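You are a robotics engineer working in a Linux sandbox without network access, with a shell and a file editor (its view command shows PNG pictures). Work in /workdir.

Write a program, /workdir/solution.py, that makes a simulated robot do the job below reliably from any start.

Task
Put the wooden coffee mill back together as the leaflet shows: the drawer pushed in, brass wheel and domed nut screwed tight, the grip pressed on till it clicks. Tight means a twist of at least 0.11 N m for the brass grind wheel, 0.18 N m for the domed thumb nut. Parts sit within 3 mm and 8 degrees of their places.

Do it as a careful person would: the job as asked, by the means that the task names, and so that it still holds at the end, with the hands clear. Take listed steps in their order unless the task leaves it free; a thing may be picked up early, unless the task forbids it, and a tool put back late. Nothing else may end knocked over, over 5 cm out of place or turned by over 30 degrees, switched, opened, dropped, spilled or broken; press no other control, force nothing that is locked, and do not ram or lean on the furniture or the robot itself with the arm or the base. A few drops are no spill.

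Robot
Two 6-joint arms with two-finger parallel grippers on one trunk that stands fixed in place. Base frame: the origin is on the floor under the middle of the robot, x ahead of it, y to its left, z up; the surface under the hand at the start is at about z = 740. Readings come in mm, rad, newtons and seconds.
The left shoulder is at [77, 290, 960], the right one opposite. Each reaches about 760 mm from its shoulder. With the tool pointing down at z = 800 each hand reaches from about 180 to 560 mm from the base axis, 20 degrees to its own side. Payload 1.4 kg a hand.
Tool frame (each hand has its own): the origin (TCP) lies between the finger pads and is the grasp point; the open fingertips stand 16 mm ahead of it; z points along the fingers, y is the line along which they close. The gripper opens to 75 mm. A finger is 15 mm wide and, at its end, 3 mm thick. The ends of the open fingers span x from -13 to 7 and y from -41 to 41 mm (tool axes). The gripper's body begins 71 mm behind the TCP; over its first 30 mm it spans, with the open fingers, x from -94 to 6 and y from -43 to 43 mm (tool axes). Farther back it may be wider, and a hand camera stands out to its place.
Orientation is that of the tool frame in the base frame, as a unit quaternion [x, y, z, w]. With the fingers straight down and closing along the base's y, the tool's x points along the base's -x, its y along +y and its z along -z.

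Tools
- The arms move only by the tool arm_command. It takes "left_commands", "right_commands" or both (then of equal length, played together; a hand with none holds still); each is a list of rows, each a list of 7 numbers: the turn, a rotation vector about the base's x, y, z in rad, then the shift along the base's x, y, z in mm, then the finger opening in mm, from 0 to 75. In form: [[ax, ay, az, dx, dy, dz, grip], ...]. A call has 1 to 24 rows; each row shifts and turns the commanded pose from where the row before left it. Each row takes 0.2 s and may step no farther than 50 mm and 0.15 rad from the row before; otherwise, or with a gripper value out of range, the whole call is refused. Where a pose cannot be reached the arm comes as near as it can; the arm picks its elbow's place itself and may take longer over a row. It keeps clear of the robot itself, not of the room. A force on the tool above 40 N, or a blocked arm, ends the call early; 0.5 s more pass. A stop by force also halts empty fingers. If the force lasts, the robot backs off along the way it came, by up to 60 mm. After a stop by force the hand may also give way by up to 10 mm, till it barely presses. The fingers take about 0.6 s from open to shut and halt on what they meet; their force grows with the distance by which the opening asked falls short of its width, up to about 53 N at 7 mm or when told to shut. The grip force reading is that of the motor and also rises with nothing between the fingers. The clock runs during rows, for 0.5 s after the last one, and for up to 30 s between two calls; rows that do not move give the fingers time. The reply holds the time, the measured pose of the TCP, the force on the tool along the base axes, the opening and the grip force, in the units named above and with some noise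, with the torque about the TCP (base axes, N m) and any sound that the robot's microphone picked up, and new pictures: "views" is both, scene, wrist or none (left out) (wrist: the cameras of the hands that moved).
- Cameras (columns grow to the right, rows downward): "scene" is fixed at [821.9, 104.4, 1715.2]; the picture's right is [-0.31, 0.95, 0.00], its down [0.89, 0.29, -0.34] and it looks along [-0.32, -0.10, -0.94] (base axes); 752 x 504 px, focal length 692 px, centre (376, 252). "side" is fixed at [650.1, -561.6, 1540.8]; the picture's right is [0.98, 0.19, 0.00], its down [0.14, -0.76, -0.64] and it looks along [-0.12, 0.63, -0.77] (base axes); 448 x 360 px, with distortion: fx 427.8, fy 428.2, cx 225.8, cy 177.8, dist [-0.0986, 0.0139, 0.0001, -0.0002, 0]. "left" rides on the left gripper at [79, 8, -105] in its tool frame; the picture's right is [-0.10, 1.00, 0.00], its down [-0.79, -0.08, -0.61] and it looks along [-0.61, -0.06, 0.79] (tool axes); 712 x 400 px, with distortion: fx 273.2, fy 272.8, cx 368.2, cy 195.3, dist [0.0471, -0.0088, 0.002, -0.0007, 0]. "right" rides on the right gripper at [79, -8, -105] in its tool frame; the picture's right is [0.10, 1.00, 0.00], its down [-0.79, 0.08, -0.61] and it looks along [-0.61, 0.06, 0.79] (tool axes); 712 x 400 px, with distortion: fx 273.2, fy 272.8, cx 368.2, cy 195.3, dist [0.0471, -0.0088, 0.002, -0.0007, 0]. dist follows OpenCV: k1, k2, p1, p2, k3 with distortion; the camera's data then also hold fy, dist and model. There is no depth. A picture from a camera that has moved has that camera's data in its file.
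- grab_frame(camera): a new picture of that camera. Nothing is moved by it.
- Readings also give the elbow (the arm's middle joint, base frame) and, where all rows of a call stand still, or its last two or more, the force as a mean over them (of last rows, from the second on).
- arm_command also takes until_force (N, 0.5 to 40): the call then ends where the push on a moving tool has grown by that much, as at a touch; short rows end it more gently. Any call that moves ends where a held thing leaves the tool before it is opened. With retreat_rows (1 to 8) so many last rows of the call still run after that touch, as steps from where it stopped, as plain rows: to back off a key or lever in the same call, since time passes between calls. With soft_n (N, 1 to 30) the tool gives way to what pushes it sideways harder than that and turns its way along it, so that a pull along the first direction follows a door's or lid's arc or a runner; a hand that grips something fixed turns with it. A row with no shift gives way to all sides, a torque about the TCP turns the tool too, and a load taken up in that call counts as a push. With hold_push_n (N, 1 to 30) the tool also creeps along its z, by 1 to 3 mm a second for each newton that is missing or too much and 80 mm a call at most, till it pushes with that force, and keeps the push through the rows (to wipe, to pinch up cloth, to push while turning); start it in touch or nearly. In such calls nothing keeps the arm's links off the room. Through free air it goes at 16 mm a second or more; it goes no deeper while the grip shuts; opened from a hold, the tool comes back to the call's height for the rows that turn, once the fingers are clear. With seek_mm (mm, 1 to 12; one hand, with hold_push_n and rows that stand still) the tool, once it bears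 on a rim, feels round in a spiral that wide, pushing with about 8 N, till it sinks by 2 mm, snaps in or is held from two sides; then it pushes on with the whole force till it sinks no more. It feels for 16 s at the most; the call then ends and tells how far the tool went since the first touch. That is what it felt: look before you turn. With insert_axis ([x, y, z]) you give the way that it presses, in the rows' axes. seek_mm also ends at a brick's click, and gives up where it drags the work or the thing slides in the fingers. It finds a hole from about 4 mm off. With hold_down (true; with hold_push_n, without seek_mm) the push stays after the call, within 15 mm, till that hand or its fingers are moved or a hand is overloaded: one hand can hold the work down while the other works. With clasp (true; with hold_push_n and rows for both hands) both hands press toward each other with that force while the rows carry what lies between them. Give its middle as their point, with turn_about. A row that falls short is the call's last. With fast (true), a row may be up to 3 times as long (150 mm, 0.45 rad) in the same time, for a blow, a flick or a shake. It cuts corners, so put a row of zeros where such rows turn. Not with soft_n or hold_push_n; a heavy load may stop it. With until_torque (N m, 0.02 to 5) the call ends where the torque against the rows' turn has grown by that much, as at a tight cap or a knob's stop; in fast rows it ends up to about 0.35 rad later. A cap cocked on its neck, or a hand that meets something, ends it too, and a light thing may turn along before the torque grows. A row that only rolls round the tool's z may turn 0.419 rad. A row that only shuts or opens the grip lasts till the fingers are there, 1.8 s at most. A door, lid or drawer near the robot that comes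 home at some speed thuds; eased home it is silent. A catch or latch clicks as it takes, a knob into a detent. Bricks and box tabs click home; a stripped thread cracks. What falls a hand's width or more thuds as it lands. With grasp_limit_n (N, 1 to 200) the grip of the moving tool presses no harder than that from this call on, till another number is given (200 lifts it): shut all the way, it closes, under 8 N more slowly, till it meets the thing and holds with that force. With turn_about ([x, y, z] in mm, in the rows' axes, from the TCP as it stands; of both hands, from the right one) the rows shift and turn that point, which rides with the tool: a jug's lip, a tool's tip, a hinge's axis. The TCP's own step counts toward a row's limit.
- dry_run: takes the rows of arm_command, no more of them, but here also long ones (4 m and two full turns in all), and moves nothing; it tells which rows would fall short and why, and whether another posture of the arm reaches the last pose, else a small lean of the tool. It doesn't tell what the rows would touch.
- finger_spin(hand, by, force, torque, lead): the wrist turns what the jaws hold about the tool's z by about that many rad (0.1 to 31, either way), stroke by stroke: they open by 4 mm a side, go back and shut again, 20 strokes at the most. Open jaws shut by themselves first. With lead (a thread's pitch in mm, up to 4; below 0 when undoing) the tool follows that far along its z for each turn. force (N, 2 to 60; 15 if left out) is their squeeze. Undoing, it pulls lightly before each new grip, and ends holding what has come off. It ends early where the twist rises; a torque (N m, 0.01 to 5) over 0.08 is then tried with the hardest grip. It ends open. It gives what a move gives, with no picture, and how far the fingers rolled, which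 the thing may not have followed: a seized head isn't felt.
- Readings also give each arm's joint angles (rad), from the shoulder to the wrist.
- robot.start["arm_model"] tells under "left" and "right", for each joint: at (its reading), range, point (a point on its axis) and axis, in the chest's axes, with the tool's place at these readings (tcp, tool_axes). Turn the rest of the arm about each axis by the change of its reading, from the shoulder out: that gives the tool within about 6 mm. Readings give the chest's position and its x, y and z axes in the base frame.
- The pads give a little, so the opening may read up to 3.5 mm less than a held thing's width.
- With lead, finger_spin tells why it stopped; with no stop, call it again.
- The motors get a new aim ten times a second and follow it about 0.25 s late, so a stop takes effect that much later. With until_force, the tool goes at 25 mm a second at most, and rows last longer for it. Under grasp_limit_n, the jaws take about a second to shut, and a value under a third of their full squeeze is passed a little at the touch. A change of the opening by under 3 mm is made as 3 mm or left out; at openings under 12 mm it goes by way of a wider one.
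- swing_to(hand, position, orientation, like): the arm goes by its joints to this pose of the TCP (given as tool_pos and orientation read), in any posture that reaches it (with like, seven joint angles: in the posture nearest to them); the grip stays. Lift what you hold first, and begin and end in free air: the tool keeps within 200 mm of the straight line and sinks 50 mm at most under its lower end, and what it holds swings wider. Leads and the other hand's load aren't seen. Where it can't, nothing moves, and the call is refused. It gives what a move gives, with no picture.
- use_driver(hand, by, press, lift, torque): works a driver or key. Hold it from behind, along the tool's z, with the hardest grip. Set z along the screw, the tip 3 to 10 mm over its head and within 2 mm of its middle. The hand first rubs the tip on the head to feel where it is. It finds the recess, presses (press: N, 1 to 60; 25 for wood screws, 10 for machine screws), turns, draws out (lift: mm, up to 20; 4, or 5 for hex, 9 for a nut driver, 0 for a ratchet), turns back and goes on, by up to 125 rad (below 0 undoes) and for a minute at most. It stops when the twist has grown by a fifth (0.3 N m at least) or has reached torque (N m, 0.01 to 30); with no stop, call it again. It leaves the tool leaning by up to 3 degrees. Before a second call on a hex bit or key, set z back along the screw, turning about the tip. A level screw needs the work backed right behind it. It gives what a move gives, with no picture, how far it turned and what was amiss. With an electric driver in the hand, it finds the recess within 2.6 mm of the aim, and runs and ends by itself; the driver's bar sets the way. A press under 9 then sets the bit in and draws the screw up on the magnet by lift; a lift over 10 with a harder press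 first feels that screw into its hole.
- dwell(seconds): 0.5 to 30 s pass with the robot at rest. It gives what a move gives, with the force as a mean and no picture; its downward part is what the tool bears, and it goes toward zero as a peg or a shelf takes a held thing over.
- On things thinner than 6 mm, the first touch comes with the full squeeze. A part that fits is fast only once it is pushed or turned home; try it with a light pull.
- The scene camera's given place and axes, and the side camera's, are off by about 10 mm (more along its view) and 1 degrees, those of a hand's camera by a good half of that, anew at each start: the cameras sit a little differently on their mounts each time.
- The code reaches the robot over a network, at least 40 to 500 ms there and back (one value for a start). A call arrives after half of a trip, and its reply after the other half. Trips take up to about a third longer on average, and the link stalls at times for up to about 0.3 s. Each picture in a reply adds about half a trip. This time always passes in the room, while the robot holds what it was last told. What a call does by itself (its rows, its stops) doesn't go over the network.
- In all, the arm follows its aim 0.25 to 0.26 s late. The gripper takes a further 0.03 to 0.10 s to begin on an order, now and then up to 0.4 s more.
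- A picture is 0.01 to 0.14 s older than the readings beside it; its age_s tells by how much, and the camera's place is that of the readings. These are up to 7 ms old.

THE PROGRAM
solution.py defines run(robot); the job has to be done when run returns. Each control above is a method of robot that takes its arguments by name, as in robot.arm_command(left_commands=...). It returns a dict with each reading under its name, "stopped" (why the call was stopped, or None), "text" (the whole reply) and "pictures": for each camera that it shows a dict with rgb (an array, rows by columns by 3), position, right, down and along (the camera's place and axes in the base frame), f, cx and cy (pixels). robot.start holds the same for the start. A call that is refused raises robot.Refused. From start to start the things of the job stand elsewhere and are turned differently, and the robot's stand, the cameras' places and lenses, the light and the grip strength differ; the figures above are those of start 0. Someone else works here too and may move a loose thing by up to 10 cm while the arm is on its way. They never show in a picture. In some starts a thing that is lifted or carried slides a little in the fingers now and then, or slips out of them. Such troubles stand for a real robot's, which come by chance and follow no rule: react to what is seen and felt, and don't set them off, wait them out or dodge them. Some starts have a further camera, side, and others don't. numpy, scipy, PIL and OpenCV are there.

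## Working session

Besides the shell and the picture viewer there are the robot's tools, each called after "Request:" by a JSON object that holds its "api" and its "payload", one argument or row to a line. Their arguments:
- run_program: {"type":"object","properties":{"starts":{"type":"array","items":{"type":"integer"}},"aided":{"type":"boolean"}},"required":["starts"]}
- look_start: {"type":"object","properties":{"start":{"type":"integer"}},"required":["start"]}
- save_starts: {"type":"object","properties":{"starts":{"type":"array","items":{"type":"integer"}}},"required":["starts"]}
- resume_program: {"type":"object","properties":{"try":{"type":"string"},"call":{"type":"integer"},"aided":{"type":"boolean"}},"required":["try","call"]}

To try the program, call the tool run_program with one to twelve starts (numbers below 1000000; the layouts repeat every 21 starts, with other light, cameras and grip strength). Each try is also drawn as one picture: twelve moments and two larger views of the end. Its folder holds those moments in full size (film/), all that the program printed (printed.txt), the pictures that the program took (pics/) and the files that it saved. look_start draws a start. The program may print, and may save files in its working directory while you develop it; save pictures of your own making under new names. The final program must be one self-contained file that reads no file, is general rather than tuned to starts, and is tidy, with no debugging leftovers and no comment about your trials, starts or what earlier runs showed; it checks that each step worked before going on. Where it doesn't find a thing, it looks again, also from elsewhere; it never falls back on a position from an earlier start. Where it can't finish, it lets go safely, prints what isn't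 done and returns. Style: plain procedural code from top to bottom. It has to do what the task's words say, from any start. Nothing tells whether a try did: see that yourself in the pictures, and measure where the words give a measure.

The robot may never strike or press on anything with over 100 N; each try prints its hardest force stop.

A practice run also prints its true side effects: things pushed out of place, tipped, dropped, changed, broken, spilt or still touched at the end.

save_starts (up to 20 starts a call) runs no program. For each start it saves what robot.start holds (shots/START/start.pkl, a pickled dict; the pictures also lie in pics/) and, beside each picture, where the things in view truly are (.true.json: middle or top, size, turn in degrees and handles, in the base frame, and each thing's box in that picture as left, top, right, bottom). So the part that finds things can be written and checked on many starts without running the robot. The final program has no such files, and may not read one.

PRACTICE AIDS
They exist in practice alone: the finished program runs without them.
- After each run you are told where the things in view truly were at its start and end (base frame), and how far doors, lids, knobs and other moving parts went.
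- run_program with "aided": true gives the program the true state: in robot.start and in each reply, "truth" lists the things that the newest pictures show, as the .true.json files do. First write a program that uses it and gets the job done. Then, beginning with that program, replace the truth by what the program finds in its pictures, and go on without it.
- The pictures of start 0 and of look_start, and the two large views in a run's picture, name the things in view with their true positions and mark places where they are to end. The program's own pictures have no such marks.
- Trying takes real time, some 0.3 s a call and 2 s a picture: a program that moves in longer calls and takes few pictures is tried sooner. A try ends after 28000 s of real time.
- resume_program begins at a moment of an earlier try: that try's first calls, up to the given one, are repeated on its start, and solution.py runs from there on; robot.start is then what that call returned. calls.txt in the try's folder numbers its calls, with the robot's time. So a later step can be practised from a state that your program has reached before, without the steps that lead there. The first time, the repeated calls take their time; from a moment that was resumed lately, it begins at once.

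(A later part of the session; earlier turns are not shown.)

```bash
cd /workdir/dev; cat p/7_handle.py
```

```text
# ---------------------------------------------------------------- choosing grasps

CORNER = np.array([5.0, 0.0, 15.0])  # the lowest point of leaning fingers, in the tool's axes
# Per thing: where that corner takes it, and its width there. The mill is taken by its collar, the drawer by front and knob.
GRASP = {MILL: 86.5 * UP, DRAWER: np.array([2, -14.6, 17.5]), CONE: 15.5 * UP, BURR: 8 * UP, SLEEVE: 7 * UP, HOPPER: 41 * UP,
         WHEEL: 3 * UP, LOCK: 2 * UP, CRANK: 8.5 * UP, NUT: 3 * UP, GRIP: 19 * UP}
WIDTH = {MILL: 57, DRAWER: 29, CONE: 18, BURR: 44, SLEEVE: 16, HOPPER: 20, WHEEL: 31, LOCK: 24, CRANK: 22, NUT: 26, GRIP: 29}
RIM, RIM_WIDTH, STEEPEST = np.array([-13, -3.65, 28]), 7.3, 56 * DEGREE  # fingers that lean farther take the drawer by its front's rim
# Per part: where it can be pinched however it lies, how wide it is there, and the turns that set the jaws' line there.
ACROSS, ENDWISE = np.outer(np.arange(0, 360, 30) * DEGREE, UP), np.outer([90, -90], [DEGREE, 0, 0])
PINCHES = {DRAWER: [((0, 20, 16), 52, ACROSS[3::6]), ((0, -14.6, 20.5), 29, ACROSS[::6]), ((0, 40, 16.3), 33, ENDWISE)],
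           HOPPER: [(8 * UP, 52, ACROSS), (45 * UP, 20, ACROSS)], CONE: [(21 * UP, 18, ACROSS), (3 * UP, 30, ACROSS), (13 * UP, 26, ENDWISE)],
           CRANK: [(12.5 * UP, 22, ACROSS), (5 * UP, 22, ACROSS[::6]), (8 * UP, 16, ENDWISE)],
           **{name: [(height * UP, WIDTH[name], ACROSS), (length / 2 * UP, length, ENDWISE)] for name, height, length in
              ((BURR, 10, 20), (SLEEVE, 12, 22), (WHEEL, 7, 12), (LOCK, 5, 8), (NUT, 8, 21.5), (GRIP, 26, 37))}}
PAD_POINTS = ((2, 12), (-6, 12), (-2, 8), (-4, 2))  # x and z in the tool's axes
DRAWER_WAY = ((94, 0), (70, 0), (46, 0), (94, 35), (46, 32))  # how far out and how high the held drawer comes
FLUSH = 1.8  # a drawer that stands out by less is home
# Per part: how high its foot stands on the mill when it is just set on, and when it is home.
SET_ON = {CONE: 85.0, BURR: 85.0, SLEEVE: 111.0, HOPPER: 91.0, WHEEL: 151.0, LOCK: 153.4, CRANK: 161.5, NUT: 183.0, GRIP: 173.0}
HOME = {**SET_ON, WHEEL: 141.0, NUT: 177.0, GRIP: 169.0}
CAUGHT = 4.0  # a part that is seen so much too high has caught on an edge
SPINDLE_TOP, PIN_TOP, GRIP_HEIGHT = 190.0, 183.5, 37.2
THREAD_PITCH = {WHEEL: 1.5, NUT: 1.0}
TWIST = {WHEEL: 0.2, NUT: 0.28}  # N m
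HEADINGS, PITCHES = np.meshgrid(np.arange(0, 360, 5) * DEGREE, np.arange(25, 62, 3) * DEGREE)
STANDING = np.r_[8, 8, 0.3, 1e-3, 1e-3, 0.1]
NEARBY = np.r_[2.5, 2.5, 1.5, 1e-3, 1e-3, 0.04]
IN_HAND = np.r_[3, 3, 3, np.full(3, 3 * DEGREE)]
REACHES = (6, 5, 4, 3, 2, 1.5, 1.2)
LEAST_SHARE, GOOD_SHARE = 0.28, 0.56  # of an outline, that has to lie on edges
CRANK_DROOP = pose_of(spin([0, 3.5 * DEGREE, 0]))  # till the nut holds it level
CRANK_LEAD = 4.5 * DEGREE  # the nut drags the crank round by about so much


def note_pose(name, pose):
    """Notes where a thing is; what is mounted goes along with the mill."""
    for rider in MOUNTED * (name == MILL):
        WORLD[rider] = pose @ np.linalg.inv(WORLD[MILL]) @ WORLD[rider]
    WORLD[name] = pose


def forget(name):
    WORLD.pop(name, None)
    if name in MOUNTED:
        MOUNTED.remove(name)


def note_seen(views, name, pose):
    """Notes where pictures from above show a thing; the hopper's spokes alone tell how it is turned."""
    note_pose(name, best_turn(views[:3], SPOKES, pose) if name == HOPPER else pose)


def axle_for(name):
    return PIN if name == GRIP else SPINDLE


def turn_of(name):
    return yaw_of(np.linalg.inv(WORLD[MILL]) @ WORLD[name])


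def seat_pose(name, height, turn=0.0):
    """A part's pose at some height over its seat, turned from the way the mill stands."""
    x, y = WORLD.get(axle_for(name), WORLD[MILL] @ upright(THROW))[:2, 3]
    return upright([x, y, WORLD[MILL][2, 3] + height], yaw_of(WORLD[MILL]) + turn)


def drawer_pose(mill, out, lift=0.0):
    """The drawer's pose when it is drawn out of a mill by so much."""
    return mill @ upright([0, -44.5 - out, 14 + lift])


def height_of(name):
    return WORLD[name][2, 3] - WORLD[MILL][2, 3]


def tip_for(name):
    return PIN_TOP if name == GRIP else SPINDLE_TOP


def heading_of(tool):
    return np.arctan2(-tool[0, 1], tool[1, 1])


def grasp_pose(name, pose, heading, pitch):
    """The tool's pose for taking a part that stands at this pose, with the heading counted from the part's own."""
    point = np.where(np.expand_dims(pitch, -1) > STEEPEST, RIM, GRASP[name]) if name == DRAWER else GRASP[name]
    tool = tool_pose(apply(pose, point), yaw_of(pose) + heading, pitch) @ upright(-CORNER)
    if name in (MILL, DRAWER):
        return tool
    # Steep pads lie mostly ahead of their corner, flat ones behind it; a round part belongs in their middle.
    return shifted(tool, np.expand_dims(-5 / np.tan(2 * pitch), -1) * level(yaw_of(pose) + heading))


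def tool_for(hand, pose):
    """The tool's pose that puts the held part at this pose."""
    return pose @ np.linalg.inv(ARM[hand]["load"][1])


def ease_of(hand, name, pose, lifts=(0, 40), but=()):
    """For each pitch and heading, how well the hand holds a thing at this pose and at some heights above it.

    It is about 140 with room all round, 100 with next to none, and below 0 where it cannot be done.
    """
    suits = {MILL: PITCHES > 46 * DEGREE, DRAWER: HEADINGS == 0, HOPPER: abs(np.sin(HEADINGS)) < 0.55}.get(name, PITCHES > 0)
    tools = grasp_pose(name, pose, HEADINGS[suits], PITCHES[suits])
    balls, solids = hand_balls(hand, WIDTH[name] + 14), solids_but(name, *but)
    room = np.min([room_for(hand, shifted(tools, lift * UP), balls, solids, False) for lift in lifts], axis=0)
    links = link_joints(hand, tools)
    ease = np.full(HEADINGS.shape, -1000.0)
    ease[suits] = (92 + 4 * np.minimum(room, 2) + 3 * np.minimum(room, 6) + np.minimum(room, 20) - 900 * (room < -2.5)
                   + 0.03 * SIDE[hand] * pose[1, 3] - 8 * (links[:, 4] ** 2 + links[:, 5] ** 2) - 60 * (PITCHES[suits] - 0.72) ** 2)
    return ease - 30 * np.sin(HEADINGS) ** 2 * (name == HOPPER)


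def choose_grasp(name, placing, turns):
    """The best way to take a thing and put it where each hand has the given ease, turned by one of some steps of heading.

    Returns how good it is, the hand, its pose for taking the thing, and the turn.
    """
    choices = []
    for hand in placing:
        taking = ease_of(hand, name, WORLD[name])
        ease = np.array([np.minimum(taking, goal) + 0.2 * np.maximum(taking, goal) for goal in
                         (np.roll(placing[hand], -turn, axis=1) for turn in turns)]) / 1.2
        turn, row, column = np.unravel_index(ease.argmax(), ease.shape)
        choices.append((ease.max(), hand, grasp_pose(name, WORLD[name], HEADINGS[row, column], PITCHES[row, column]), HEADINGS[0, turns[turn]]))
    return max(choices, key=lambda choice: choice[0])


def grasp_for_seat(name):
    placing = {hand: ease_of(hand, name, seat_pose(name, SET_ON[name]), (0, tip_for(name) + 22 - SET_ON[name])) for hand in SIDE}
    if name in TWIST:
        placing = {hand: np.min([np.roll(ease, step, axis=1) for step in range(15)], axis=0) for hand, ease in placing.items()}
    return choose_grasp(name, placing, {CRANK: [0], HOPPER: [0, 36]}.get(name, range(72)))


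def loose_things():
    return [name for name in WORLD if name not in (MILL, LEAFLET, *MOUNTED)]


def footprint(name):
    """Points along the foot of a thing's outline, in its own axes."""
    points = SHAPES[name]["points"] * [1, 1, 0] + 6 * UP
    return points[np.unique(points // 8 @ [1, 99, 0], return_index=True)[1]]


def free_spot(name, needed):
    """A place on the table, away from the needed balls, to which a hand can bring a thing: that grasp and the thing's pose there."""
    spots = grid(340, 20) + [540, 0, TABLE]
    spots = spots[abs(spots[:, 0] - 540) < 150]
    turned = upright(np.zeros(3), 20 * DEGREE if name == DRAWER else yaw_of(WORLD[name]))
    needed = needed[needed[:, 2] - needed[:, 3] < TABLE + 65]
    room = np.minimum(distance_to(solids_but(name), spots[:, None] + apply(turned, footprint(name))).min(1),
                      (distance_to(solids_of(name, turned), needed[:, :3] - spots[:, None]) - needed[:, 3]).min(1, initial=99) + 15)
    merit = np.minimum(room, 60) - 0.1 * np.linalg.norm(spots - WORLD[name][:3, 3], axis=1) - 0.1 * abs(spots[:, 0] - 560) - 1000 * (room < 25)
    choices = []
    for k in np.argsort(-merit)[:60:2]:
        pose = shifted(turned, spots[k])
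        if merit[k] > -500 and sum(choice[0] > 0 for choice in choices) < 4:
            placing = {hand: ease_of(hand, name, pose) for hand in SIDE}
            worth, hand, tool, turn = choose_grasp(name, placing, range(72) if name in ROUND else [0])
            choices.append((worth + 0.3 * merit[k] + 0.5 * min(placing[hand].max() - 135, 0), hand, tool, pose @ upright(np.zeros(3), turn)))
    if not choices or max(choice[0] for choice in choices) < 0:
        raise Trouble(f"there is no free place for the {name}")
    return max(choices, key=lambda choice: choice[0])[1:]


def pinches_of(name):
    """All ways to hold a part: tool poses in its own axes, in rows of pitches, each row's width and how awkward each way is."""
    pitches, points = np.arange(5, 360, 10) * DEGREE, SHAPES[name]["points"][::3]
    rows = [(pose_of(spin(turn), middle) @ tool_pose(np.zeros(3), 0, pitches) @ upright([-x, 0, -z]), width, 0.3 * z)
            for middle, width, turns in PINCHES[name] for turn in turns for x, z in PAD_POINTS]
    holds, widths, costs = (np.array(values) for values in zip(*rows))
    costs = np.repeat(costs[:, None], len(pitches), 1)
    for row, width, cost in zip(holds, widths, costs):
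        x, y, z = np.moveaxis((points - row[:, None, :3, 3]) @ row[:, :3, :3], -1, 0)
        aside, back = abs(y) - width / 2, 16.5 - z
        cost[((back > 0) & (x < 7.5) & (x > -10 - 0.73 * back) & (aside < 10 + 0.3 * back) & ((aside > 1.2) | (back > 74))).any(1)] = np.inf
    return holds, widths, costs


def costs_at(hand, name, poses, pinches, sink, backs=(0,)):
    """How awkward each way to hold a part is at some poses that have the same side down; the fingers may sink so far into the table."""
    (holds, widths, costs), solids = pinches, solids_but(name)
    first, total = poses[0] @ holds, np.full((len(poses),) + costs.shape, np.inf, np.float32)
    for width in np.unique(widths):
        balls = hand_balls(hand, width + 14)
        lowest = (first[..., 2, :3] @ balls[:, :3].T + first[..., 2, 3:] - balls[:, 3]).min(-1)
        usable = (widths == width)[:, None] & np.isfinite(costs) & (lowest > TABLE - sink) & (first[..., 2, 2] < -0.4)
        if usable.any():
            room = np.min([room_for(hand, poses[:, None] @ holds[usable] @ upright(-back * UP), balls, solids, False) for back in backs], axis=0)
            total[:, usable] = np.where(room > -2, costs[usable] + 0.3 * np.maximum(12 - room, 0) ** 2 + 30 * abs(first[usable, 2, 1]), np.inf)
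    return total


def plan_regrasp(name):
    """The first of one or two moves that stand a part up at a handy place: the hand, its pose, the width and where the part goes.

    The hand turns the part by changing its pitch, and may let it go a little askew, to tip the rest of the way by itself.
    """
    pinches, middle = pinches_of(name), middle_of(name)
    spots = grid(280, 40) + [520, 0, TABLE]
    spots = spots[abs(spots[:, 0] - 540) < 110]
    room = distance_to(solids_but(name), spots + 6 * UP) - np.linalg.norm(SHAPES[name]["points"] - middle, axis=1).max()
    spots = spots[[k for k in np.argsort(0.05 * np.linalg.norm(spots - WORLD[name][:3, 3], axis=1) - np.minimum(room, 60)) if room[k] > 5][:12]]
    if not len(spots):
        raise Trouble(f"there is no free place for the {name}")
    turned = upright(spots[:, None] * [1, 1, 0], np.arange(0, 360, 20) * DEGREE).reshape(-1, 4, 4)
    places = [turned @ resting(name, upright(-middle), down) for down in downs_of(name, 4) if down[2] < 0.9]
    placing = {hand: [costs_at(hand, name, poses, pinches, 3) for poses in places] for hand in SIDE}
    wanted = {DRAWER: 20 * DEGREE, CRANK: yaw_of(WORLD[MILL])}.get(name, yaw_of(turned))
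    askew, standing = range(-2, 3), 60 * np.maximum(abs(wrapped(yaw_of(turned) - wanted)) - 0.4, 0)
    finishing = {hand: (placing[hand][0] + standing[:, None, None]).min(0) for hand in SIDE}
    finishing = {hand: np.min([np.roll(cost, step, 1) + 4 * step ** 2 for step in askew], axis=0) for hand, cost in finishing.items()}
    best = (np.inf,)
    for hand in SIDE:
        taking = costs_at(hand, name, WORLD[name][None], pinches, -1, (0, 40))[0]
        for side, poses in enumerate(places):
            onward = 25 + np.min([(placing[other][side] + finishing[other]).min((1, 2)) for other in SIDE], axis=0)
            for step in askew:
                total = np.roll(taking, step, 1) + placing[hand][side] + (onward if side else np.minimum(onward, standing))[:, None, None]
                place, row, pitch = np.unravel_index(total.argmin(), total.shape)
                if total.min() + 4 * step ** 2 < best[0]:
                    taken = pinches[0][row, (pitch - step) % 36]
                    pose = touching(name, poses[place] @ pinches[0][row, pitch] @ np.linalg.inv(taken))
                    best = (total.min() + 4 * step ** 2, hand, WORLD[name] @ taken, pinches[1][row], pose)
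    if len(best) == 1:
        raise Trouble(f"no hand can take the {name} as it lies")
    return best[1:]


def swept_by_mill(goal):
    """Points that the mill's foot, and the knob of a drawer that is in, pass on the way to a new pose."""
    foot = footprint(MILL)
    foot = np.r_[foot[abs(foot[:, :2]).max(1) > 60], np.array([[-10, -74, 25], [10, -74, 25]])[:2 * (DRAWER in MOUNTED)]]
    return np.concatenate([apply(pose, foot) for pose in between(WORLD[MILL], goal, 7)[2:]])


def knob_push(mill, solids):
    """The best way for the right hand to push the drawer home with the back of a finger: its room and its last pose."""
    headings, pitches = (values.ravel() for values in np.meshgrid(np.arange(-5, 41, 4) * DEGREE, np.arange(26, 60, 4) * DEGREE))
    tools = tool_pose(apply(drawer_pose(mill, 0), [2, -31.5, 17]), yaw_of(mill) + headings, pitches) @ upright(-CORNER)
    room = np.min([room_for("right", shifted(tools, lift * UP - out * mill[:3, 1]), hand_balls("right", 0), solids, False)
                   for out, lift in ((0, 0), (60, 0), (60, 30))], axis=0)
    best = (np.minimum(room, 12) - 4 * abs(headings)).argmax()
    return room[best], tools[best]


def plan_drawer():
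    """A pose of the mill in which the right hand can put the drawer in, the balls of room that this needs, and what lies in them."""
    start, loose = WORLD[MILL], loose_things()
    fixed, pitches = KEEP_OUT + solids_of(LEAFLET, WORLD[LEAFLET]), PITCHES[2:11, 0]
    taking = ease_of("right", DRAWER, WORLD[DRAWER], but=(MILL, SPINDLE))[2:11, 0]
    moves = np.array([[x, y, 0, 0, 0, turn * DEGREE] for x in range(-45, 61, 15) for y in range(-45, 46, 15) for turn in range(0, -76, -8)])
    efforts = 0.15 * np.linalg.norm(moves[:, :2], axis=1) + 15 * abs(moves[:, 5]) + 12 * moves.any(1)
    best = (np.inf, None, None, None)
    for move, effort in zip(moves[efforts.argsort()], np.sort(efforts)):
        if effort > best[0]:
            break
        mill = nudged(start, move)
        tools = np.array([grasp_pose(DRAWER, drawer_pose(mill, out, lift), 0, pitches) for out, lift in DRAWER_WAY])
        if (range_left("right", link_joints("right", tools)) < 0.06).any(0).all():
            continue
        swept = swept_by_mill(mill)
        if move.any() and distance_to(fixed, swept).min() < 6:
            continue
        solids, balls = fixed + solids_of(MILL, mill) + solids_of(SPINDLE, mill), hand_balls("right", WIDTH[DRAWER] + 12)
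        room = room_for("right", tools, balls, solids, False).min(0)
        push_room, push = knob_push(mill, solids)
        if min(room.max(), push_room) < 3:
            continue
        body = np.concatenate([apply(drawer_pose(mill, out), footprint(DRAWER) - 8 * UP) for out in (60, 100)])
        pushing = np.array([shifted(push, -out * mill[:3, 1]) for out in (0, 50)])
        shared = np.r_[np.c_[body, np.full(len(body), 4.0)], np.c_[swept, np.full(len(swept), 2.0)][:len(swept) * move.any()]]
        for k in np.where(room > 3)[0]:
            centres, radii = arm_balls("right", link_joints("right", np.r_[tools[:3, k], pushing]), balls)
            needed = np.r_[shared, np.c_[centres.reshape(-1, 3), np.tile(radii, 5)]]
            gaps = {name: (distance_to(solids_of(name, WORLD[name]), part[:, :3]) - part[:, 3]).min(initial=99)
                    for name, part in ((name, needed if name != DRAWER else shared[len(body):]) for name in loose)}
            way = [name for name in loose if gaps[name] < 4 or name == DRAWER and taking[k] < 88]
            cost = effort + 60 * len(way) + 2 * max(12 - min(room[k], push_room), 0) + max(12 - min(gaps[name] for name in loose if name not in way), 0)
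            if cost < best[0]:
                best = (cost, mill, needed, way)
    if best[1] is None:
        raise Trouble("the mill cannot be turned so that the drawer goes in")
    return best[1:]


def ease_in_turn(name, mill):
    """How well a part can be taken and set on when its turn has come, with the mill at some pose."""
    known = dict(WORLD)
    note_pose(MILL, mill)
    for earlier in PARTS[1:PARTS.index(name)]:
        WORLD[earlier] = seat_pose(earlier, HOME[earlier])
    ease = grasp_for_seat(name)[0]
    WORLD.update(known)
    return ease


def plan_rest(first):
    """A pose of the mill, near its first one, in which even the hardest part is easy to take and to set on."""
    now, away = WORLD[MILL], step_between(first, WORLD[MILL])
    moves = np.array([[x, y, 0, 0, 0, turn * DEGREE] for x, y, _ in grid(30, 15) if np.hypot(x, y) < 35 for turn in (0, -16, 16)])
    efforts = 4 + 0.1 * np.linalg.norm(moves[:, :2], axis=1) + 8 * abs(moves[:, 5])
    choices = [(0, now)] * bool(np.hypot(*away[:2]) < 40 and abs(away[5]) < 22 * DEGREE)
    choices += [(efforts[k], nudged(first, moves[k])) for k in efforts.argsort()]
    eases, best = dict.fromkeys(PARTS[1:], 0), (-np.inf, now)
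    for effort, mill in choices:
        if effort and distance_to(solids_but(MILL, *MOUNTED), swept_by_mill(mill)).min() < 5:
            continue
        merit = 112 - effort
        for name in sorted(eases, key=eases.get):
            if merit > best[0]:
                eases[name] = ease_in_turn(name, mill)
                merit = min(merit, eases[name] - effort)
        if merit > best[0]:
            best = (merit, mill)
    return best[1]
```

```bash
cd /workdir/dev; cat p/8_act.py
```

```text
# ---------------------------------------------------------------- taking and putting down

def refit(views, spreads, reaches=REACHES, least=LEAST_SHARE):
    """Updates the poses of some things from pictures, if enough of each outline is found; returns whether it was."""
    poses, quality, _ = fit(views, {name: WORLD[name] for name in spreads}, spreads, reaches)
    if min(share for share, _ in quality.values()) < least:
        return False
    for name, pose in poses.items():
        note_pose(name, pose)
    return True


def confirm(views, name):
    """Makes sure by pictures that a thing rests on the table, within a finger's width of where it should."""
    known = resting(name, WORLD[name])
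    turns = np.zeros(1) if spins_freely(name, known) else np.arange(-21, 22, 3) * DEGREE
    searched, _ = best_place(views, name, swung(known, apply(known, middle_of(name)), turns), grid(10.5, 1.5))
    (stayed, (stayed_share, _)), (moved, (moved_share, _)) = (
        [result[name] for result in fit(views, {name: pose}, {name: NEARBY}, REACHES)[:2]] for pose in (known, searched))
    pose, share = (moved, moved_share) if moved_share > stayed_share + 0.12 else (stayed, stayed_share)
    if share < (LEAST_SHARE if name == MILL else GOOD_SHARE):
        if name != MILL:
            forget(name)
        raise Trouble(f"the {name} is not where it was")
    note_seen(views, name, pose)


def look_at(hand, name):
    """Confirms a part below the hand, from higher up if something hides it."""
    views = [look(hand)]
    if len(seen_edges(views[0], name, WORLD[name], WORLD)) < 0.6 * len(seen_edges(views[0], name, WORLD[name], {})):
        low = tool_now(hand)
        glide(hand, shifted(low, 50 * UP), rest=2)
        views.append(look(hand))
        glide(hand, low)
    confirm(views, name)


def width_for(name, tool):
    return RIM_WIDTH if name == DRAWER and -tool[2, 2] < np.cos(STEEPEST) else WIDTH[name]


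def shut_on(hand, name, width):
    send(hand, [], 0, rest=2, grasp_limit_n=200)
    if not max(width - 6, 3) < gap_of(hand) < width + 2:
        raise Trouble(f"the fingers have missed the {name}")


def take(hand, name, tool, width, back=UP):
    """Picks a part off the table, after a close look at it; the hand comes to it from some way back."""
    hold = np.linalg.inv(tool) @ WORLD[name]
    travel(hand, shifted(tool, 40 * back), opening=width + 14, rest=2)
    look_at(hand, name)
    tool = WORLD[name] @ np.linalg.inv(hold)
    if room_for(hand, tool, hand_balls(hand, width + 14), solids_but(name)) < -3.5:
        raise Trouble(f"the {name} cannot be taken that way")
    glide(hand, shifted(tool, 4 * back), 10)
    glide(hand, tool, 3)
    if not settle(hand, tool, 1.0, 1.0, 4) and np.linalg.norm(step_between(tool_now(hand), tool)[:3]) > 4:
        raise Trouble(f"the fingers do not get down to the {name}")
    shut_on(hand, name, width)
    ARM[hand].update(load=(name, np.linalg.inv(tool_now(hand)) @ WORLD[name]), held=gap_of(hand), origin=WORLD[name])
    glide(hand, shifted(tool, 40 * UP), 12)


def let_go(hand, away):
    """Opens the fingers and draws them away from what they held."""
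    ARM[hand]["load"] = None
    send(hand, [], max(gap_of(hand), ARM[hand]["held"]) + 12)
    glide(hand, shifted(tool_now(hand), away), 14)


def put_down(hand, pose):
    """Puts the held part on the table."""
    name = ARM[hand]["load"][0]
    travel(hand, tool_for(hand, shifted(pose, 40 * UP)), 20)
    glide(hand, tool_for(hand, shifted(pose, 7 * UP)), 8)
    glide(hand, tool_for(hand, shifted(pose, -1.5 * UP)), 3)
    let_go(hand, 40 * (UP if name == DRAWER else -tool_now(hand)[:3, 2]))
    look_at(hand, name)


def is_handy(name):
    """Whether a part stands so that it can be taken in the usual way and, once the drawer is in, be set on."""
    if lean_of(WORLD[name]) > 0.3:
        return False
    if DRAWER in MOUNTED:
        return grasp_for_seat(name)[0] > 0
    return max(ease_of(hand, name, WORLD[name], but=(MILL, SPINDLE)).max() for hand in SIDE) > 0


def stand_up(name):
    """Brings a part that has fallen over or rolled away to stand at a handy place."""
    for _ in range(4):
        if is_handy(name):
            return
        hand, tool, width, pose = plan_regrasp(name)
        take(hand, name, tool, width, -tool[:3, 2])
        put_down(hand, pose)
        park(hand)
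    raise Trouble(f"the {name} does not come to stand")


def move_aside(name, needed):
    stand_up(name)
    hand, tool, pose = free_spot(name, needed)
    take(hand, name, tool, width_for(name, tool))
    put_down(hand, pose)
    park(hand)


def mill_is_at(goal):
    move = step_between(WORLD[MILL], goal)
    return np.hypot(*move[:2]) < 6 and abs(move[5]) < 3 * DEGREE


def shift_mill(goal):
    """Takes the mill by its collar and slides it to a new pose, so gently that the drawer is not shaken out."""
    choices = []
    for hand in SIDE:
        tools = np.array([grasp_pose(MILL, pose, HEADINGS[PITCHES > 46 * DEGREE], PITCHES[PITCHES > 46 * DEGREE]) for pose in (WORLD[MILL], goal)])
        room = np.min([room_for(hand, shifted(tools, lift * UP), hand_balls(hand, 72), solids_but(MILL, *MOUNTED), False) for lift in (0, 30)], axis=(0, 1))
        merit = np.minimum(room, 25) - 8 * (link_joints(hand, tools)[..., 4:] ** 2).sum((0, 2)) + 75 * tools[0, :, 2, 0] - 1000 * (room < 3)
        choices.append((merit.max(), hand, tools[0, merit.argmax()]))
    merit, hand, tool = max(choices, key=lambda choice: choice[0])
    if merit < -500:
        raise Trouble("no hand can slide the mill")
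    hold = np.linalg.inv(tool) @ WORLD[MILL]
    travel(hand, shifted(tool, 25 * UP - 45 * level(heading_of(tool))), opening=75, rest=2)
    confirm([look(hand)], MILL)
    tool = WORLD[MILL] @ np.linalg.inv(hold)
    glide(hand, shifted(tool, 12 * UP))
    glide(hand, tool, 3)
    settle(hand, tool, 1.0, 0.8, 4)
    shut_on(hand, MILL, WIDTH[MILL])
    for _ in range(3):
        hold = np.linalg.inv(tool_now(hand)) @ WORLD[MILL]
        if mill_is_at(goal) or room_for(hand, goal @ np.linalg.inv(hold), hand_balls(hand, 72), solids_but(MILL, *MOUNTED)) < 3:
            break
        move = step_between(WORLD[MILL], goal) * [1, 1, 0, 0, 0, 55]
        drag = move / np.linalg.norm(move) * [5, 5, 0, 0, 0, 0.33]
        follow(hand, between(tool_now(hand), goal @ np.linalg.inv(hold)), 1.5, push=drag + np.r_[4 * UP, 0, 0, 0])
        glide(hand, tool_now(hand), rest=2)
        note_pose(MILL, tool_now(hand) @ hold)
        confirm([look(hand)], MILL)
    glide(hand, shifted(tool_now(hand), 12 * UP), 5, opening=75)
    glide(hand, shifted(tool_now(hand), 18 * UP - 45 * level(heading_of(tool_now(hand)))), rest=2)
    confirm([look(hand)], MILL)
    park(hand)


# ---------------------------------------------------------------- the drawer

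def drawn_out():
    return (np.linalg.inv(WORLD[DRAWER]) @ drawer_pose(WORLD[MILL], 0))[1, 3]


def inspect_drawer():
    """Finds from the side and from above where the mill is, and the drawer in the fingers; returns whether it did."""
    views = [look("right"), {**look("scene"), "slack": SCENE_SLACK / 6}]
    if not refit(views, {MILL: NEARBY, DRAWER: IN_HAND}):
        return False
    ARM["right"]["load"] = DRAWER, np.linalg.inv(tool_now("right")) @ WORLD[DRAWER]
    return True


def insert_drawer():
    """Takes the drawer with the right hand, rests its back on the mill's foot and slides it half way in."""
    pitches = PITCHES[PITCHES[:, 0] < STEEPEST, 0]
    tools = np.array([grasp_pose(DRAWER, drawer_pose(WORLD[MILL], out, lift), 0, pitches) for out, lift in DRAWER_WAY])
    room = room_for("right", tools, hand_balls("right", WIDTH[DRAWER] + 12), solids_but(DRAWER), False).min(0)
    ease = np.minimum(ease_of("right", DRAWER, WORLD[DRAWER])[:len(pitches), 0], 100 + 3 * np.minimum(room, 12) - 1000 * (room < 0))
    if ease.max() < 0:
        raise Trouble("there is no room to put the drawer in")
    take("right", DRAWER, grasp_pose(DRAWER, WORLD[DRAWER], 0, pitches[ease.argmax()]), WIDTH[DRAWER])
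    travel("right", tool_for("right", drawer_pose(WORLD[MILL], 98, 35)), 20)
    for _ in range(4):
        glide("right", tool_for("right", drawer_pose(WORLD[MILL], 98, 12)), 6, rest=2)
        if not inspect_drawer():
            raise Trouble("the drawer and its slot are not seen")
        settle("right", tool_for("right", drawer_pose(WORLD[MILL], 91, 6)), 1.5, 2.0, 2)
        settle("right", tool_for("right", drawer_pose(WORLD[MILL], 89, 2)), 0.8, 1.2, 4)
        for out in (78, 62, 46):
            glide("right", tool_for("right", drawer_pose(WORLD[MILL], out, 2)), 4)
            if drawn_out() > out + 7:
                break
        if inspect_drawer() and drawn_out() < 54:
            let_go("right", 32 * UP)
            MOUNTED.append(DRAWER)
            return
        glide("right", tool_for("right", drawer_pose(WORLD[MILL], 96, 3)), 6)
    raise Trouble("the drawer does not go into its slot")


def measure_drawer(view, farthest):
    """Finds in a picture how far the drawer stands out of the mill."""
    confirm([view], MILL)
    drawer, _ = best_place([view], DRAWER, [drawer_pose(WORLD[MILL], 0)], np.arange(0, farthest, 0.5)[:, None] * -WORLD[MILL][:3, 1])
    level_spread = np.r_[2.5, 2.5, 0.1, 1e-3, 1e-3, 0.02]
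    poses = fit([view], {MILL: WORLD[MILL], DRAWER: drawer}, {MILL: level_spread, DRAWER: level_spread}, (4, 3, 2, 1.5, 1.2, 1))[0]
    WORLD[DRAWER] = drawer_pose(WORLD[MILL], (np.linalg.inv(poses[DRAWER]) @ drawer_pose(poses[MILL], 0))[1, 3])


def push_drawer_home():
    """Pushes the knob with the back of a finger till the drawer is flush."""
    for beyond in (8, 13, 18):
        room, tool = knob_push(WORLD[MILL], solids_but(DRAWER))
        if room < -3:
            raise Trouble("there is no room to push the drawer home")
        outward = -WORLD[MILL][:3, 1]
        start = shifted(tool, (drawn_out() + 9) * outward)
        travel("right", shifted(start, 30 * UP), opening=0, grasp_limit_n=10)
        glide("right", start, 6)
        settle("right", start, 1.5, 2.0, 3)
        glide("right", shifted(tool, -beyond * outward), 4)
        glide("right", shifted(tool, 14 * outward), 6)
        glide("right", shifted(tool, 14 * outward + 30 * UP), 10, rest=2)
        measure_drawer(look("right"), 55)
        if drawn_out() < FLUSH:
            return
    raise Trouble("the drawer does not go home")


# ---------------------------------------------------------------- setting parts on

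def watch(hand, target, depth, across, slope=17 * DEGREE):
    """Brings the hand's camera to look down at a point, and at what is within some depth under it, at about a right angle to a heading."""
    random = np.random.default_rng(2)
    bearings, slopes = random.uniform(-np.pi, np.pi, 2000), slope + random.uniform(-12, 23, 2000) * DEGREE
    distances = random.uniform(190, 280, 2000)
    eyes = target + distances[:, None] * (np.sin(slopes)[:, None] * UP - np.cos(slopes)[:, None] * level(bearings))
    tools = watching(hand, eyes, target, np.pi / 2 - slopes - random.uniform(18, 40, 2000) * DEGREE)
    room = room_for(hand, tools, hand_balls(hand, 75), solids_but())
    lowest = np.linalg.inv(tools @ eye_of(hand)) @ np.r_[target - depth * UP, 1]
    merit = (np.minimum(room, 45) - 1000 * (room < 20) - 60 * np.cos(bearings - across) ** 2 - 0.1 * distances - 20 * abs(slopes - slope)
             - 8 * (link_joints(hand, tools)[:, 4:] ** 2).sum(1) + 200 * np.minimum(lowest[:, 1] / lowest[:, 2] + 0.5, 0))
    if merit.max() < -500:
        raise Trouble(f"the {hand} hand finds no place to watch from")
    travel(hand, tools[merit.argmax()], opening=75, rest=2)


def both_views(hand):
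    """Pictures of both hand cameras, in the frame of this hand."""
    return [look(hand), {**look(OTHER[hand]), "slack": 3 * POSE_SLACK}]


def inspect_hold(hand):
    """Finds, with both hand cameras, how the held part sits in the fingers and where its seat is."""
    name, views = ARM[hand]["load"][0], both_views(hand)
    if not refit(views, {MILL: NEARBY}):
        raise Trouble("the mill is not where it was")
    WORLD[name] = best_place(views, name, [WORLD[name]], grid(7.5, 1.5, np.arange(-9, 5, 1.5)))[0]
    spreads = {MILL: NEARBY, name: IN_HAND}
    if height_of(name) > tip_for(name):
        spreads[axle_for(name)] = NEARBY * [1, 1, 0.3, 1, 1, 1]
    if not refit(views, spreads, (5, 4, 3, 2, 1.5, 1.2), 0.45):
        raise Trouble(f"the {name} is not seen in the fingers")
    ARM[hand]["load"] = name, np.linalg.inv(tool_now(hand)) @ WORLD[name]


def feel_in(hand, name, turn, radius):
    """Moves a part that has caught on an edge round in a circle, with a light push."""
    tool, share = tool_for(hand, seat_pose(name, height_of(name) - 8, turn)), np.linspace(0, 1, 40)
    widths = radius * np.minimum(1, 5 * np.minimum(share, 1 - share))
    follow(hand, shifted(tool, widths[:, None] * level(3 * np.pi * share)), 2.5)


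def lower(hand, name, turn):
    """Lets the held part down over the spindle or the pin, as far as it goes; returns whether it is set on."""
    tip, floor = tip_for(name), SET_ON[name]
    heights = np.r_[tip + 1.5, np.arange(tip - 6, floor, -10), floor - 2]
    for height in heights[heights < height_of(name)]:
        glide(hand, tool_for(hand, seat_pose(name, height, turn)), 4)
        for radius in (2.5, 4, 5.5):
            if height_of(name) > height + 4.5:
                feel_in(hand, name, turn, radius)
        if height_of(name) > height + 4.5:
            break
    return height_of(name) < floor + 3


def set_on(hand, name, turn):
    """Carries the held part to the mill and sets it on, with the other hand's camera watching."""
    tip = tip_for(name)
    travel(hand, tool_for(hand, seat_pose(name, tip + 28, turn)), 20)
    glide(hand, tool_for(hand, seat_pose(name, tip + 13, turn)), 6)
    watch(OTHER[hand], seat_pose(name, tip - 15)[:3, 3], tip - 15 - HOME[name], heading_of(tool_now(hand)))
    for _ in range(5):
        inspect_hold(hand)
        if height_of(name) > tip + 1:
            settle(hand, tool_for(hand, seat_pose(name, tip + 7, turn)), 1.0, 2.0, 3)
        if lower(hand, name, turn):
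            return
        glide(hand, shifted(tool_now(hand), 9 * UP), 4)
    raise Trouble(f"the {name} does not go on")


def rise_from(hand, name):
    """Lets go of a part on the mill, lifts the fingers over the spindle and looks how the part sits."""
    let_go(hand, max(WORLD[MILL][2, 3] + 205 - apply(tool_now(hand), CORNER)[2], 28) * UP)
    find_seated(both_views(hand), name)


def find_seated(views, name, least=LEAST_SHARE):
    """Finds how high a part sits on the spindle or the pin, and how it is turned."""
    refit(views, {MILL: NEARBY})
    pose = seat_pose(name, HOME[name], turn_of(name))
    if name == CRANK:
        pose = best_turn(views, CRANK, pose if NUT in MOUNTED else pose @ CRANK_DROOP)
    WORLD[name] = best_place(views, name, [pose], np.arange(-2, tip_for(name) - HOME[name] + 3)[:, None] * UP)[0]
    if not refit(views, {MILL: NEARBY, name: np.r_[0.7, 0.7, 2, DEGREE, DEGREE, 3 * DEGREE]}, (4, 3, 2, 1.5, 1.2), least):
        forget(name)
        raise Trouble(f"the {name} is not seen on the mill")
    note_seen(views, name, WORLD[name])


def leave_on(hand, name, turn):
    """Lets go of a part that is set on; takes it again if it has caught on an edge or, not being round, points the wrong way."""
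    MOUNTED.append(name)
    for tries_left in (2, 1, 0):
        tool = tool_now(hand)
        rise_from(hand, name)
        miss, caught = wrapped(turn - turn_of(name)) * (name not in ROUND), height_of(name) > SET_ON[name] + CAUGHT
        if not tries_left or not caught and abs(miss) < 2.2 * DEGREE:
            return
        glide(hand, shifted(tool, 6 * UP), 10)
        glide(hand, tool, 3)
        shut_on(hand, name, WIDTH[name])
        ARM[hand]["load"] = name, np.linalg.inv(tool_now(hand)) @ WORLD[name]
        tool = swung(tool_now(hand), WORLD[SPINDLE][:3, 3], miss)
        glide(hand, tool, 3)
        settle(hand, tool, 2.0, 3.0, 2)
        if caught:
            lower(hand, name, turn_of(name))


def look_at_seat(name):
    """Looks from two sides whether a part is on the mill, and how it sits there."""
    for hand in SIDE:
        watch(hand, seat_pose(name, HOME[name] + 25)[:3, 3], 25, 45 * DEGREE * SIDE[hand])
    WORLD.setdefault(name, seat_pose(name, HOME[name]))
    if name not in MOUNTED:
        MOUNTED.append(name)
    find_seated(both_views("right"), name, 0.5)
    for hand in SIDE:
        park(hand)


# ---------------------------------------------------------------- screwing and pressing

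def stroke(name, headings, pitch):
    """Tool poses round a part on the spindle, from one heading in the room to another."""
    return grasp_pose(name, seat_pose(name, height_of(name) + 1), np.linspace(*headings, 30) - yaw_of(WORLD[MILL]), pitch)


def widest_stroke(name):
    """The hand that best turns a part on the spindle, its pitch and the two headings between which it does."""
    seat, choices = seat_pose(name, HOME[name] + 1), []
    for hand in SIDE:
        easy = ease_of(hand, name, seat, (0, 12, 45)) - 1000 * (range_left(hand, link_joints(hand, grasp_pose(name, seat, HEADINGS, PITCHES))) < 0.15)
        for steps in range(8, 22):
            span = np.min([np.roll(easy, step, axis=1) for step in range(steps + 1)], axis=0) - 100 * abs(PITCHES - 0.6) + 4 * steps
            row, column = np.unravel_index(span.argmax(), span.shape)
            first = wrapped(HEADINGS[row, column] + yaw_of(WORLD[MILL]))
            choices.append((span.max(), hand, PITCHES[row, column], first, first - steps * HEADINGS[0, 1]))
    if max(choices)[0] < 0:
        raise Trouble(f"no hand has room to turn the {name}")
    return max(choices)[1:]


def twist(hand, name):
    """Turns the gripped part slowly with the hardest grip; returns whether its twist stopped the hand."""
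    shut_on(hand, name, WIDTH[name])
    aims = [swung(ARM[hand]["aim"], WORLD[SPINDLE][:3, 3], -step * DEGREE) for step in range(1, 21)]
    return "torque" in str(send(hand, aims, until_torque=TWIST[name]))


def start_thread(hand):
    """Gives the held part its first turn on the thread, with a light push."""
    park(OTHER[hand])
    turning = np.array([swung(tool_now(hand), WORLD[SPINDLE][:3, 3], angle) for angle in np.linspace(0, -65 * DEGREE, 20)])
    follow(hand, turning, push=np.r_[-2 * UP, 0, 0, 0])
    ARM[hand]["load"] = None


def screw_down(name):
    """Runs a part down its thread with a grip that slips, and tightens it till it has stopped the hand twice in a row."""
    hand, pitch, first, last = widest_stroke(name)
    park(OTHER[hand])
    travel(hand, shifted(stroke(name, (first, last), pitch)[15], 42 * UP), opening=WIDTH[name] + 12, rest=2)
    find_seated([look(hand)], name)
    glide(hand, stroke(name, (first, last), pitch)[15], 8)
    stops = 0
    for _ in range(50):
        follow(hand, stroke(name, (heading_of(tool_now(hand)), first), pitch), opening=WIDTH[name] + 12)
        near = height_of(name) < HOME[name] + 1.5
        end = first - 20 * DEGREE if stops else last + 22 * DEGREE * near
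        follow(hand, stroke(name, (first, end), pitch), opening=0, grasp_limit_n=9)
        if gap_of(hand) < WIDTH[name] - 6:
            raise Trouble(f"the fingers have slid off the {name}")
        stops = stops + 1 if near and twist(hand, name) else 0
        if stops == 2:
            break
        WORLD[name] = seat_pose(name, max(height_of(name) - THREAD_PITCH[name] * (first - end) / (2 * np.pi), HOME[name]))
    rise_from(hand, name)
    if stops < 2:
        raise Trouble(f"the {name} does not get tight")
    if name == NUT:
        find_seated(both_views(hand) + [look("scene")], CRANK)


def press_grip():
    """Presses on the grip with shut fingers, harder and harder, till it clicks."""
    tools = tool_pose(WORLD[GRIP][:3, 3] * [1, 1, 0] + (WORLD[MILL][2, 3] + HOME[GRIP] + GRIP_HEIGHT + 2) * UP, HEADINGS, PITCHES - 15 * DEGREE) @ upright(-CORNER)
    choices = []
    for hand in SIDE:
        links, pressing = link_joints(hand, tools), aims_for(hand, tools, np.r_[-30 * UP, 0, 0, 0])
        room = room_for(hand, tools, hand_balls(hand, 0), solids_but(GRIP), False)
        left = np.minimum(range_left(hand, links), np.minimum(pressing - JOINT_LOW, JOINT_HIGH - pressing).min(-1))
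        merit = np.minimum(room, 15) + 100 * np.minimum(left, 0.25) - 40 * PITCHES - 30 * links[..., 4] ** 2 - 1000 * (room < 3)
        choices.append((merit.max(), hand, tools[np.unravel_index(merit.argmax(), merit.shape)]))
    _, hand, tool = max(choices, key=lambda choice: choice[0])
    park(OTHER[hand])
    travel(hand, shifted(tool, 25 * UP), opening=0, grasp_limit_n=10)
    glide(hand, shifted(tool, 5 * UP), 5)
    settle(hand, shifted(tool, 4 * UP), 0.8, 1.5, 3)
    glide(hand, tool, 3)
    LINK["heard"] = ""
    for force in (4, 9, 13, 16, 18, 20, 22, 24, 0):
        if not (force and clicked()):
            aims = np.linspace(unchain(hand, ARM[hand]["aim"]), aims_for(hand, tool, np.r_[-force * UP, 0, 0, 0]), 12)
            send(hand, paced(hand, aims, 6 if force else 15), rest=2)
    glide(hand, shifted(tool, 25 * UP), rest=2)
    if not clicked():
        raise Trouble("the grip does not click")
    find_seated(both_views(hand), GRIP)


def clicked():
    return "snap" in LINK["heard"] or "click" in LINK["heard"]
```

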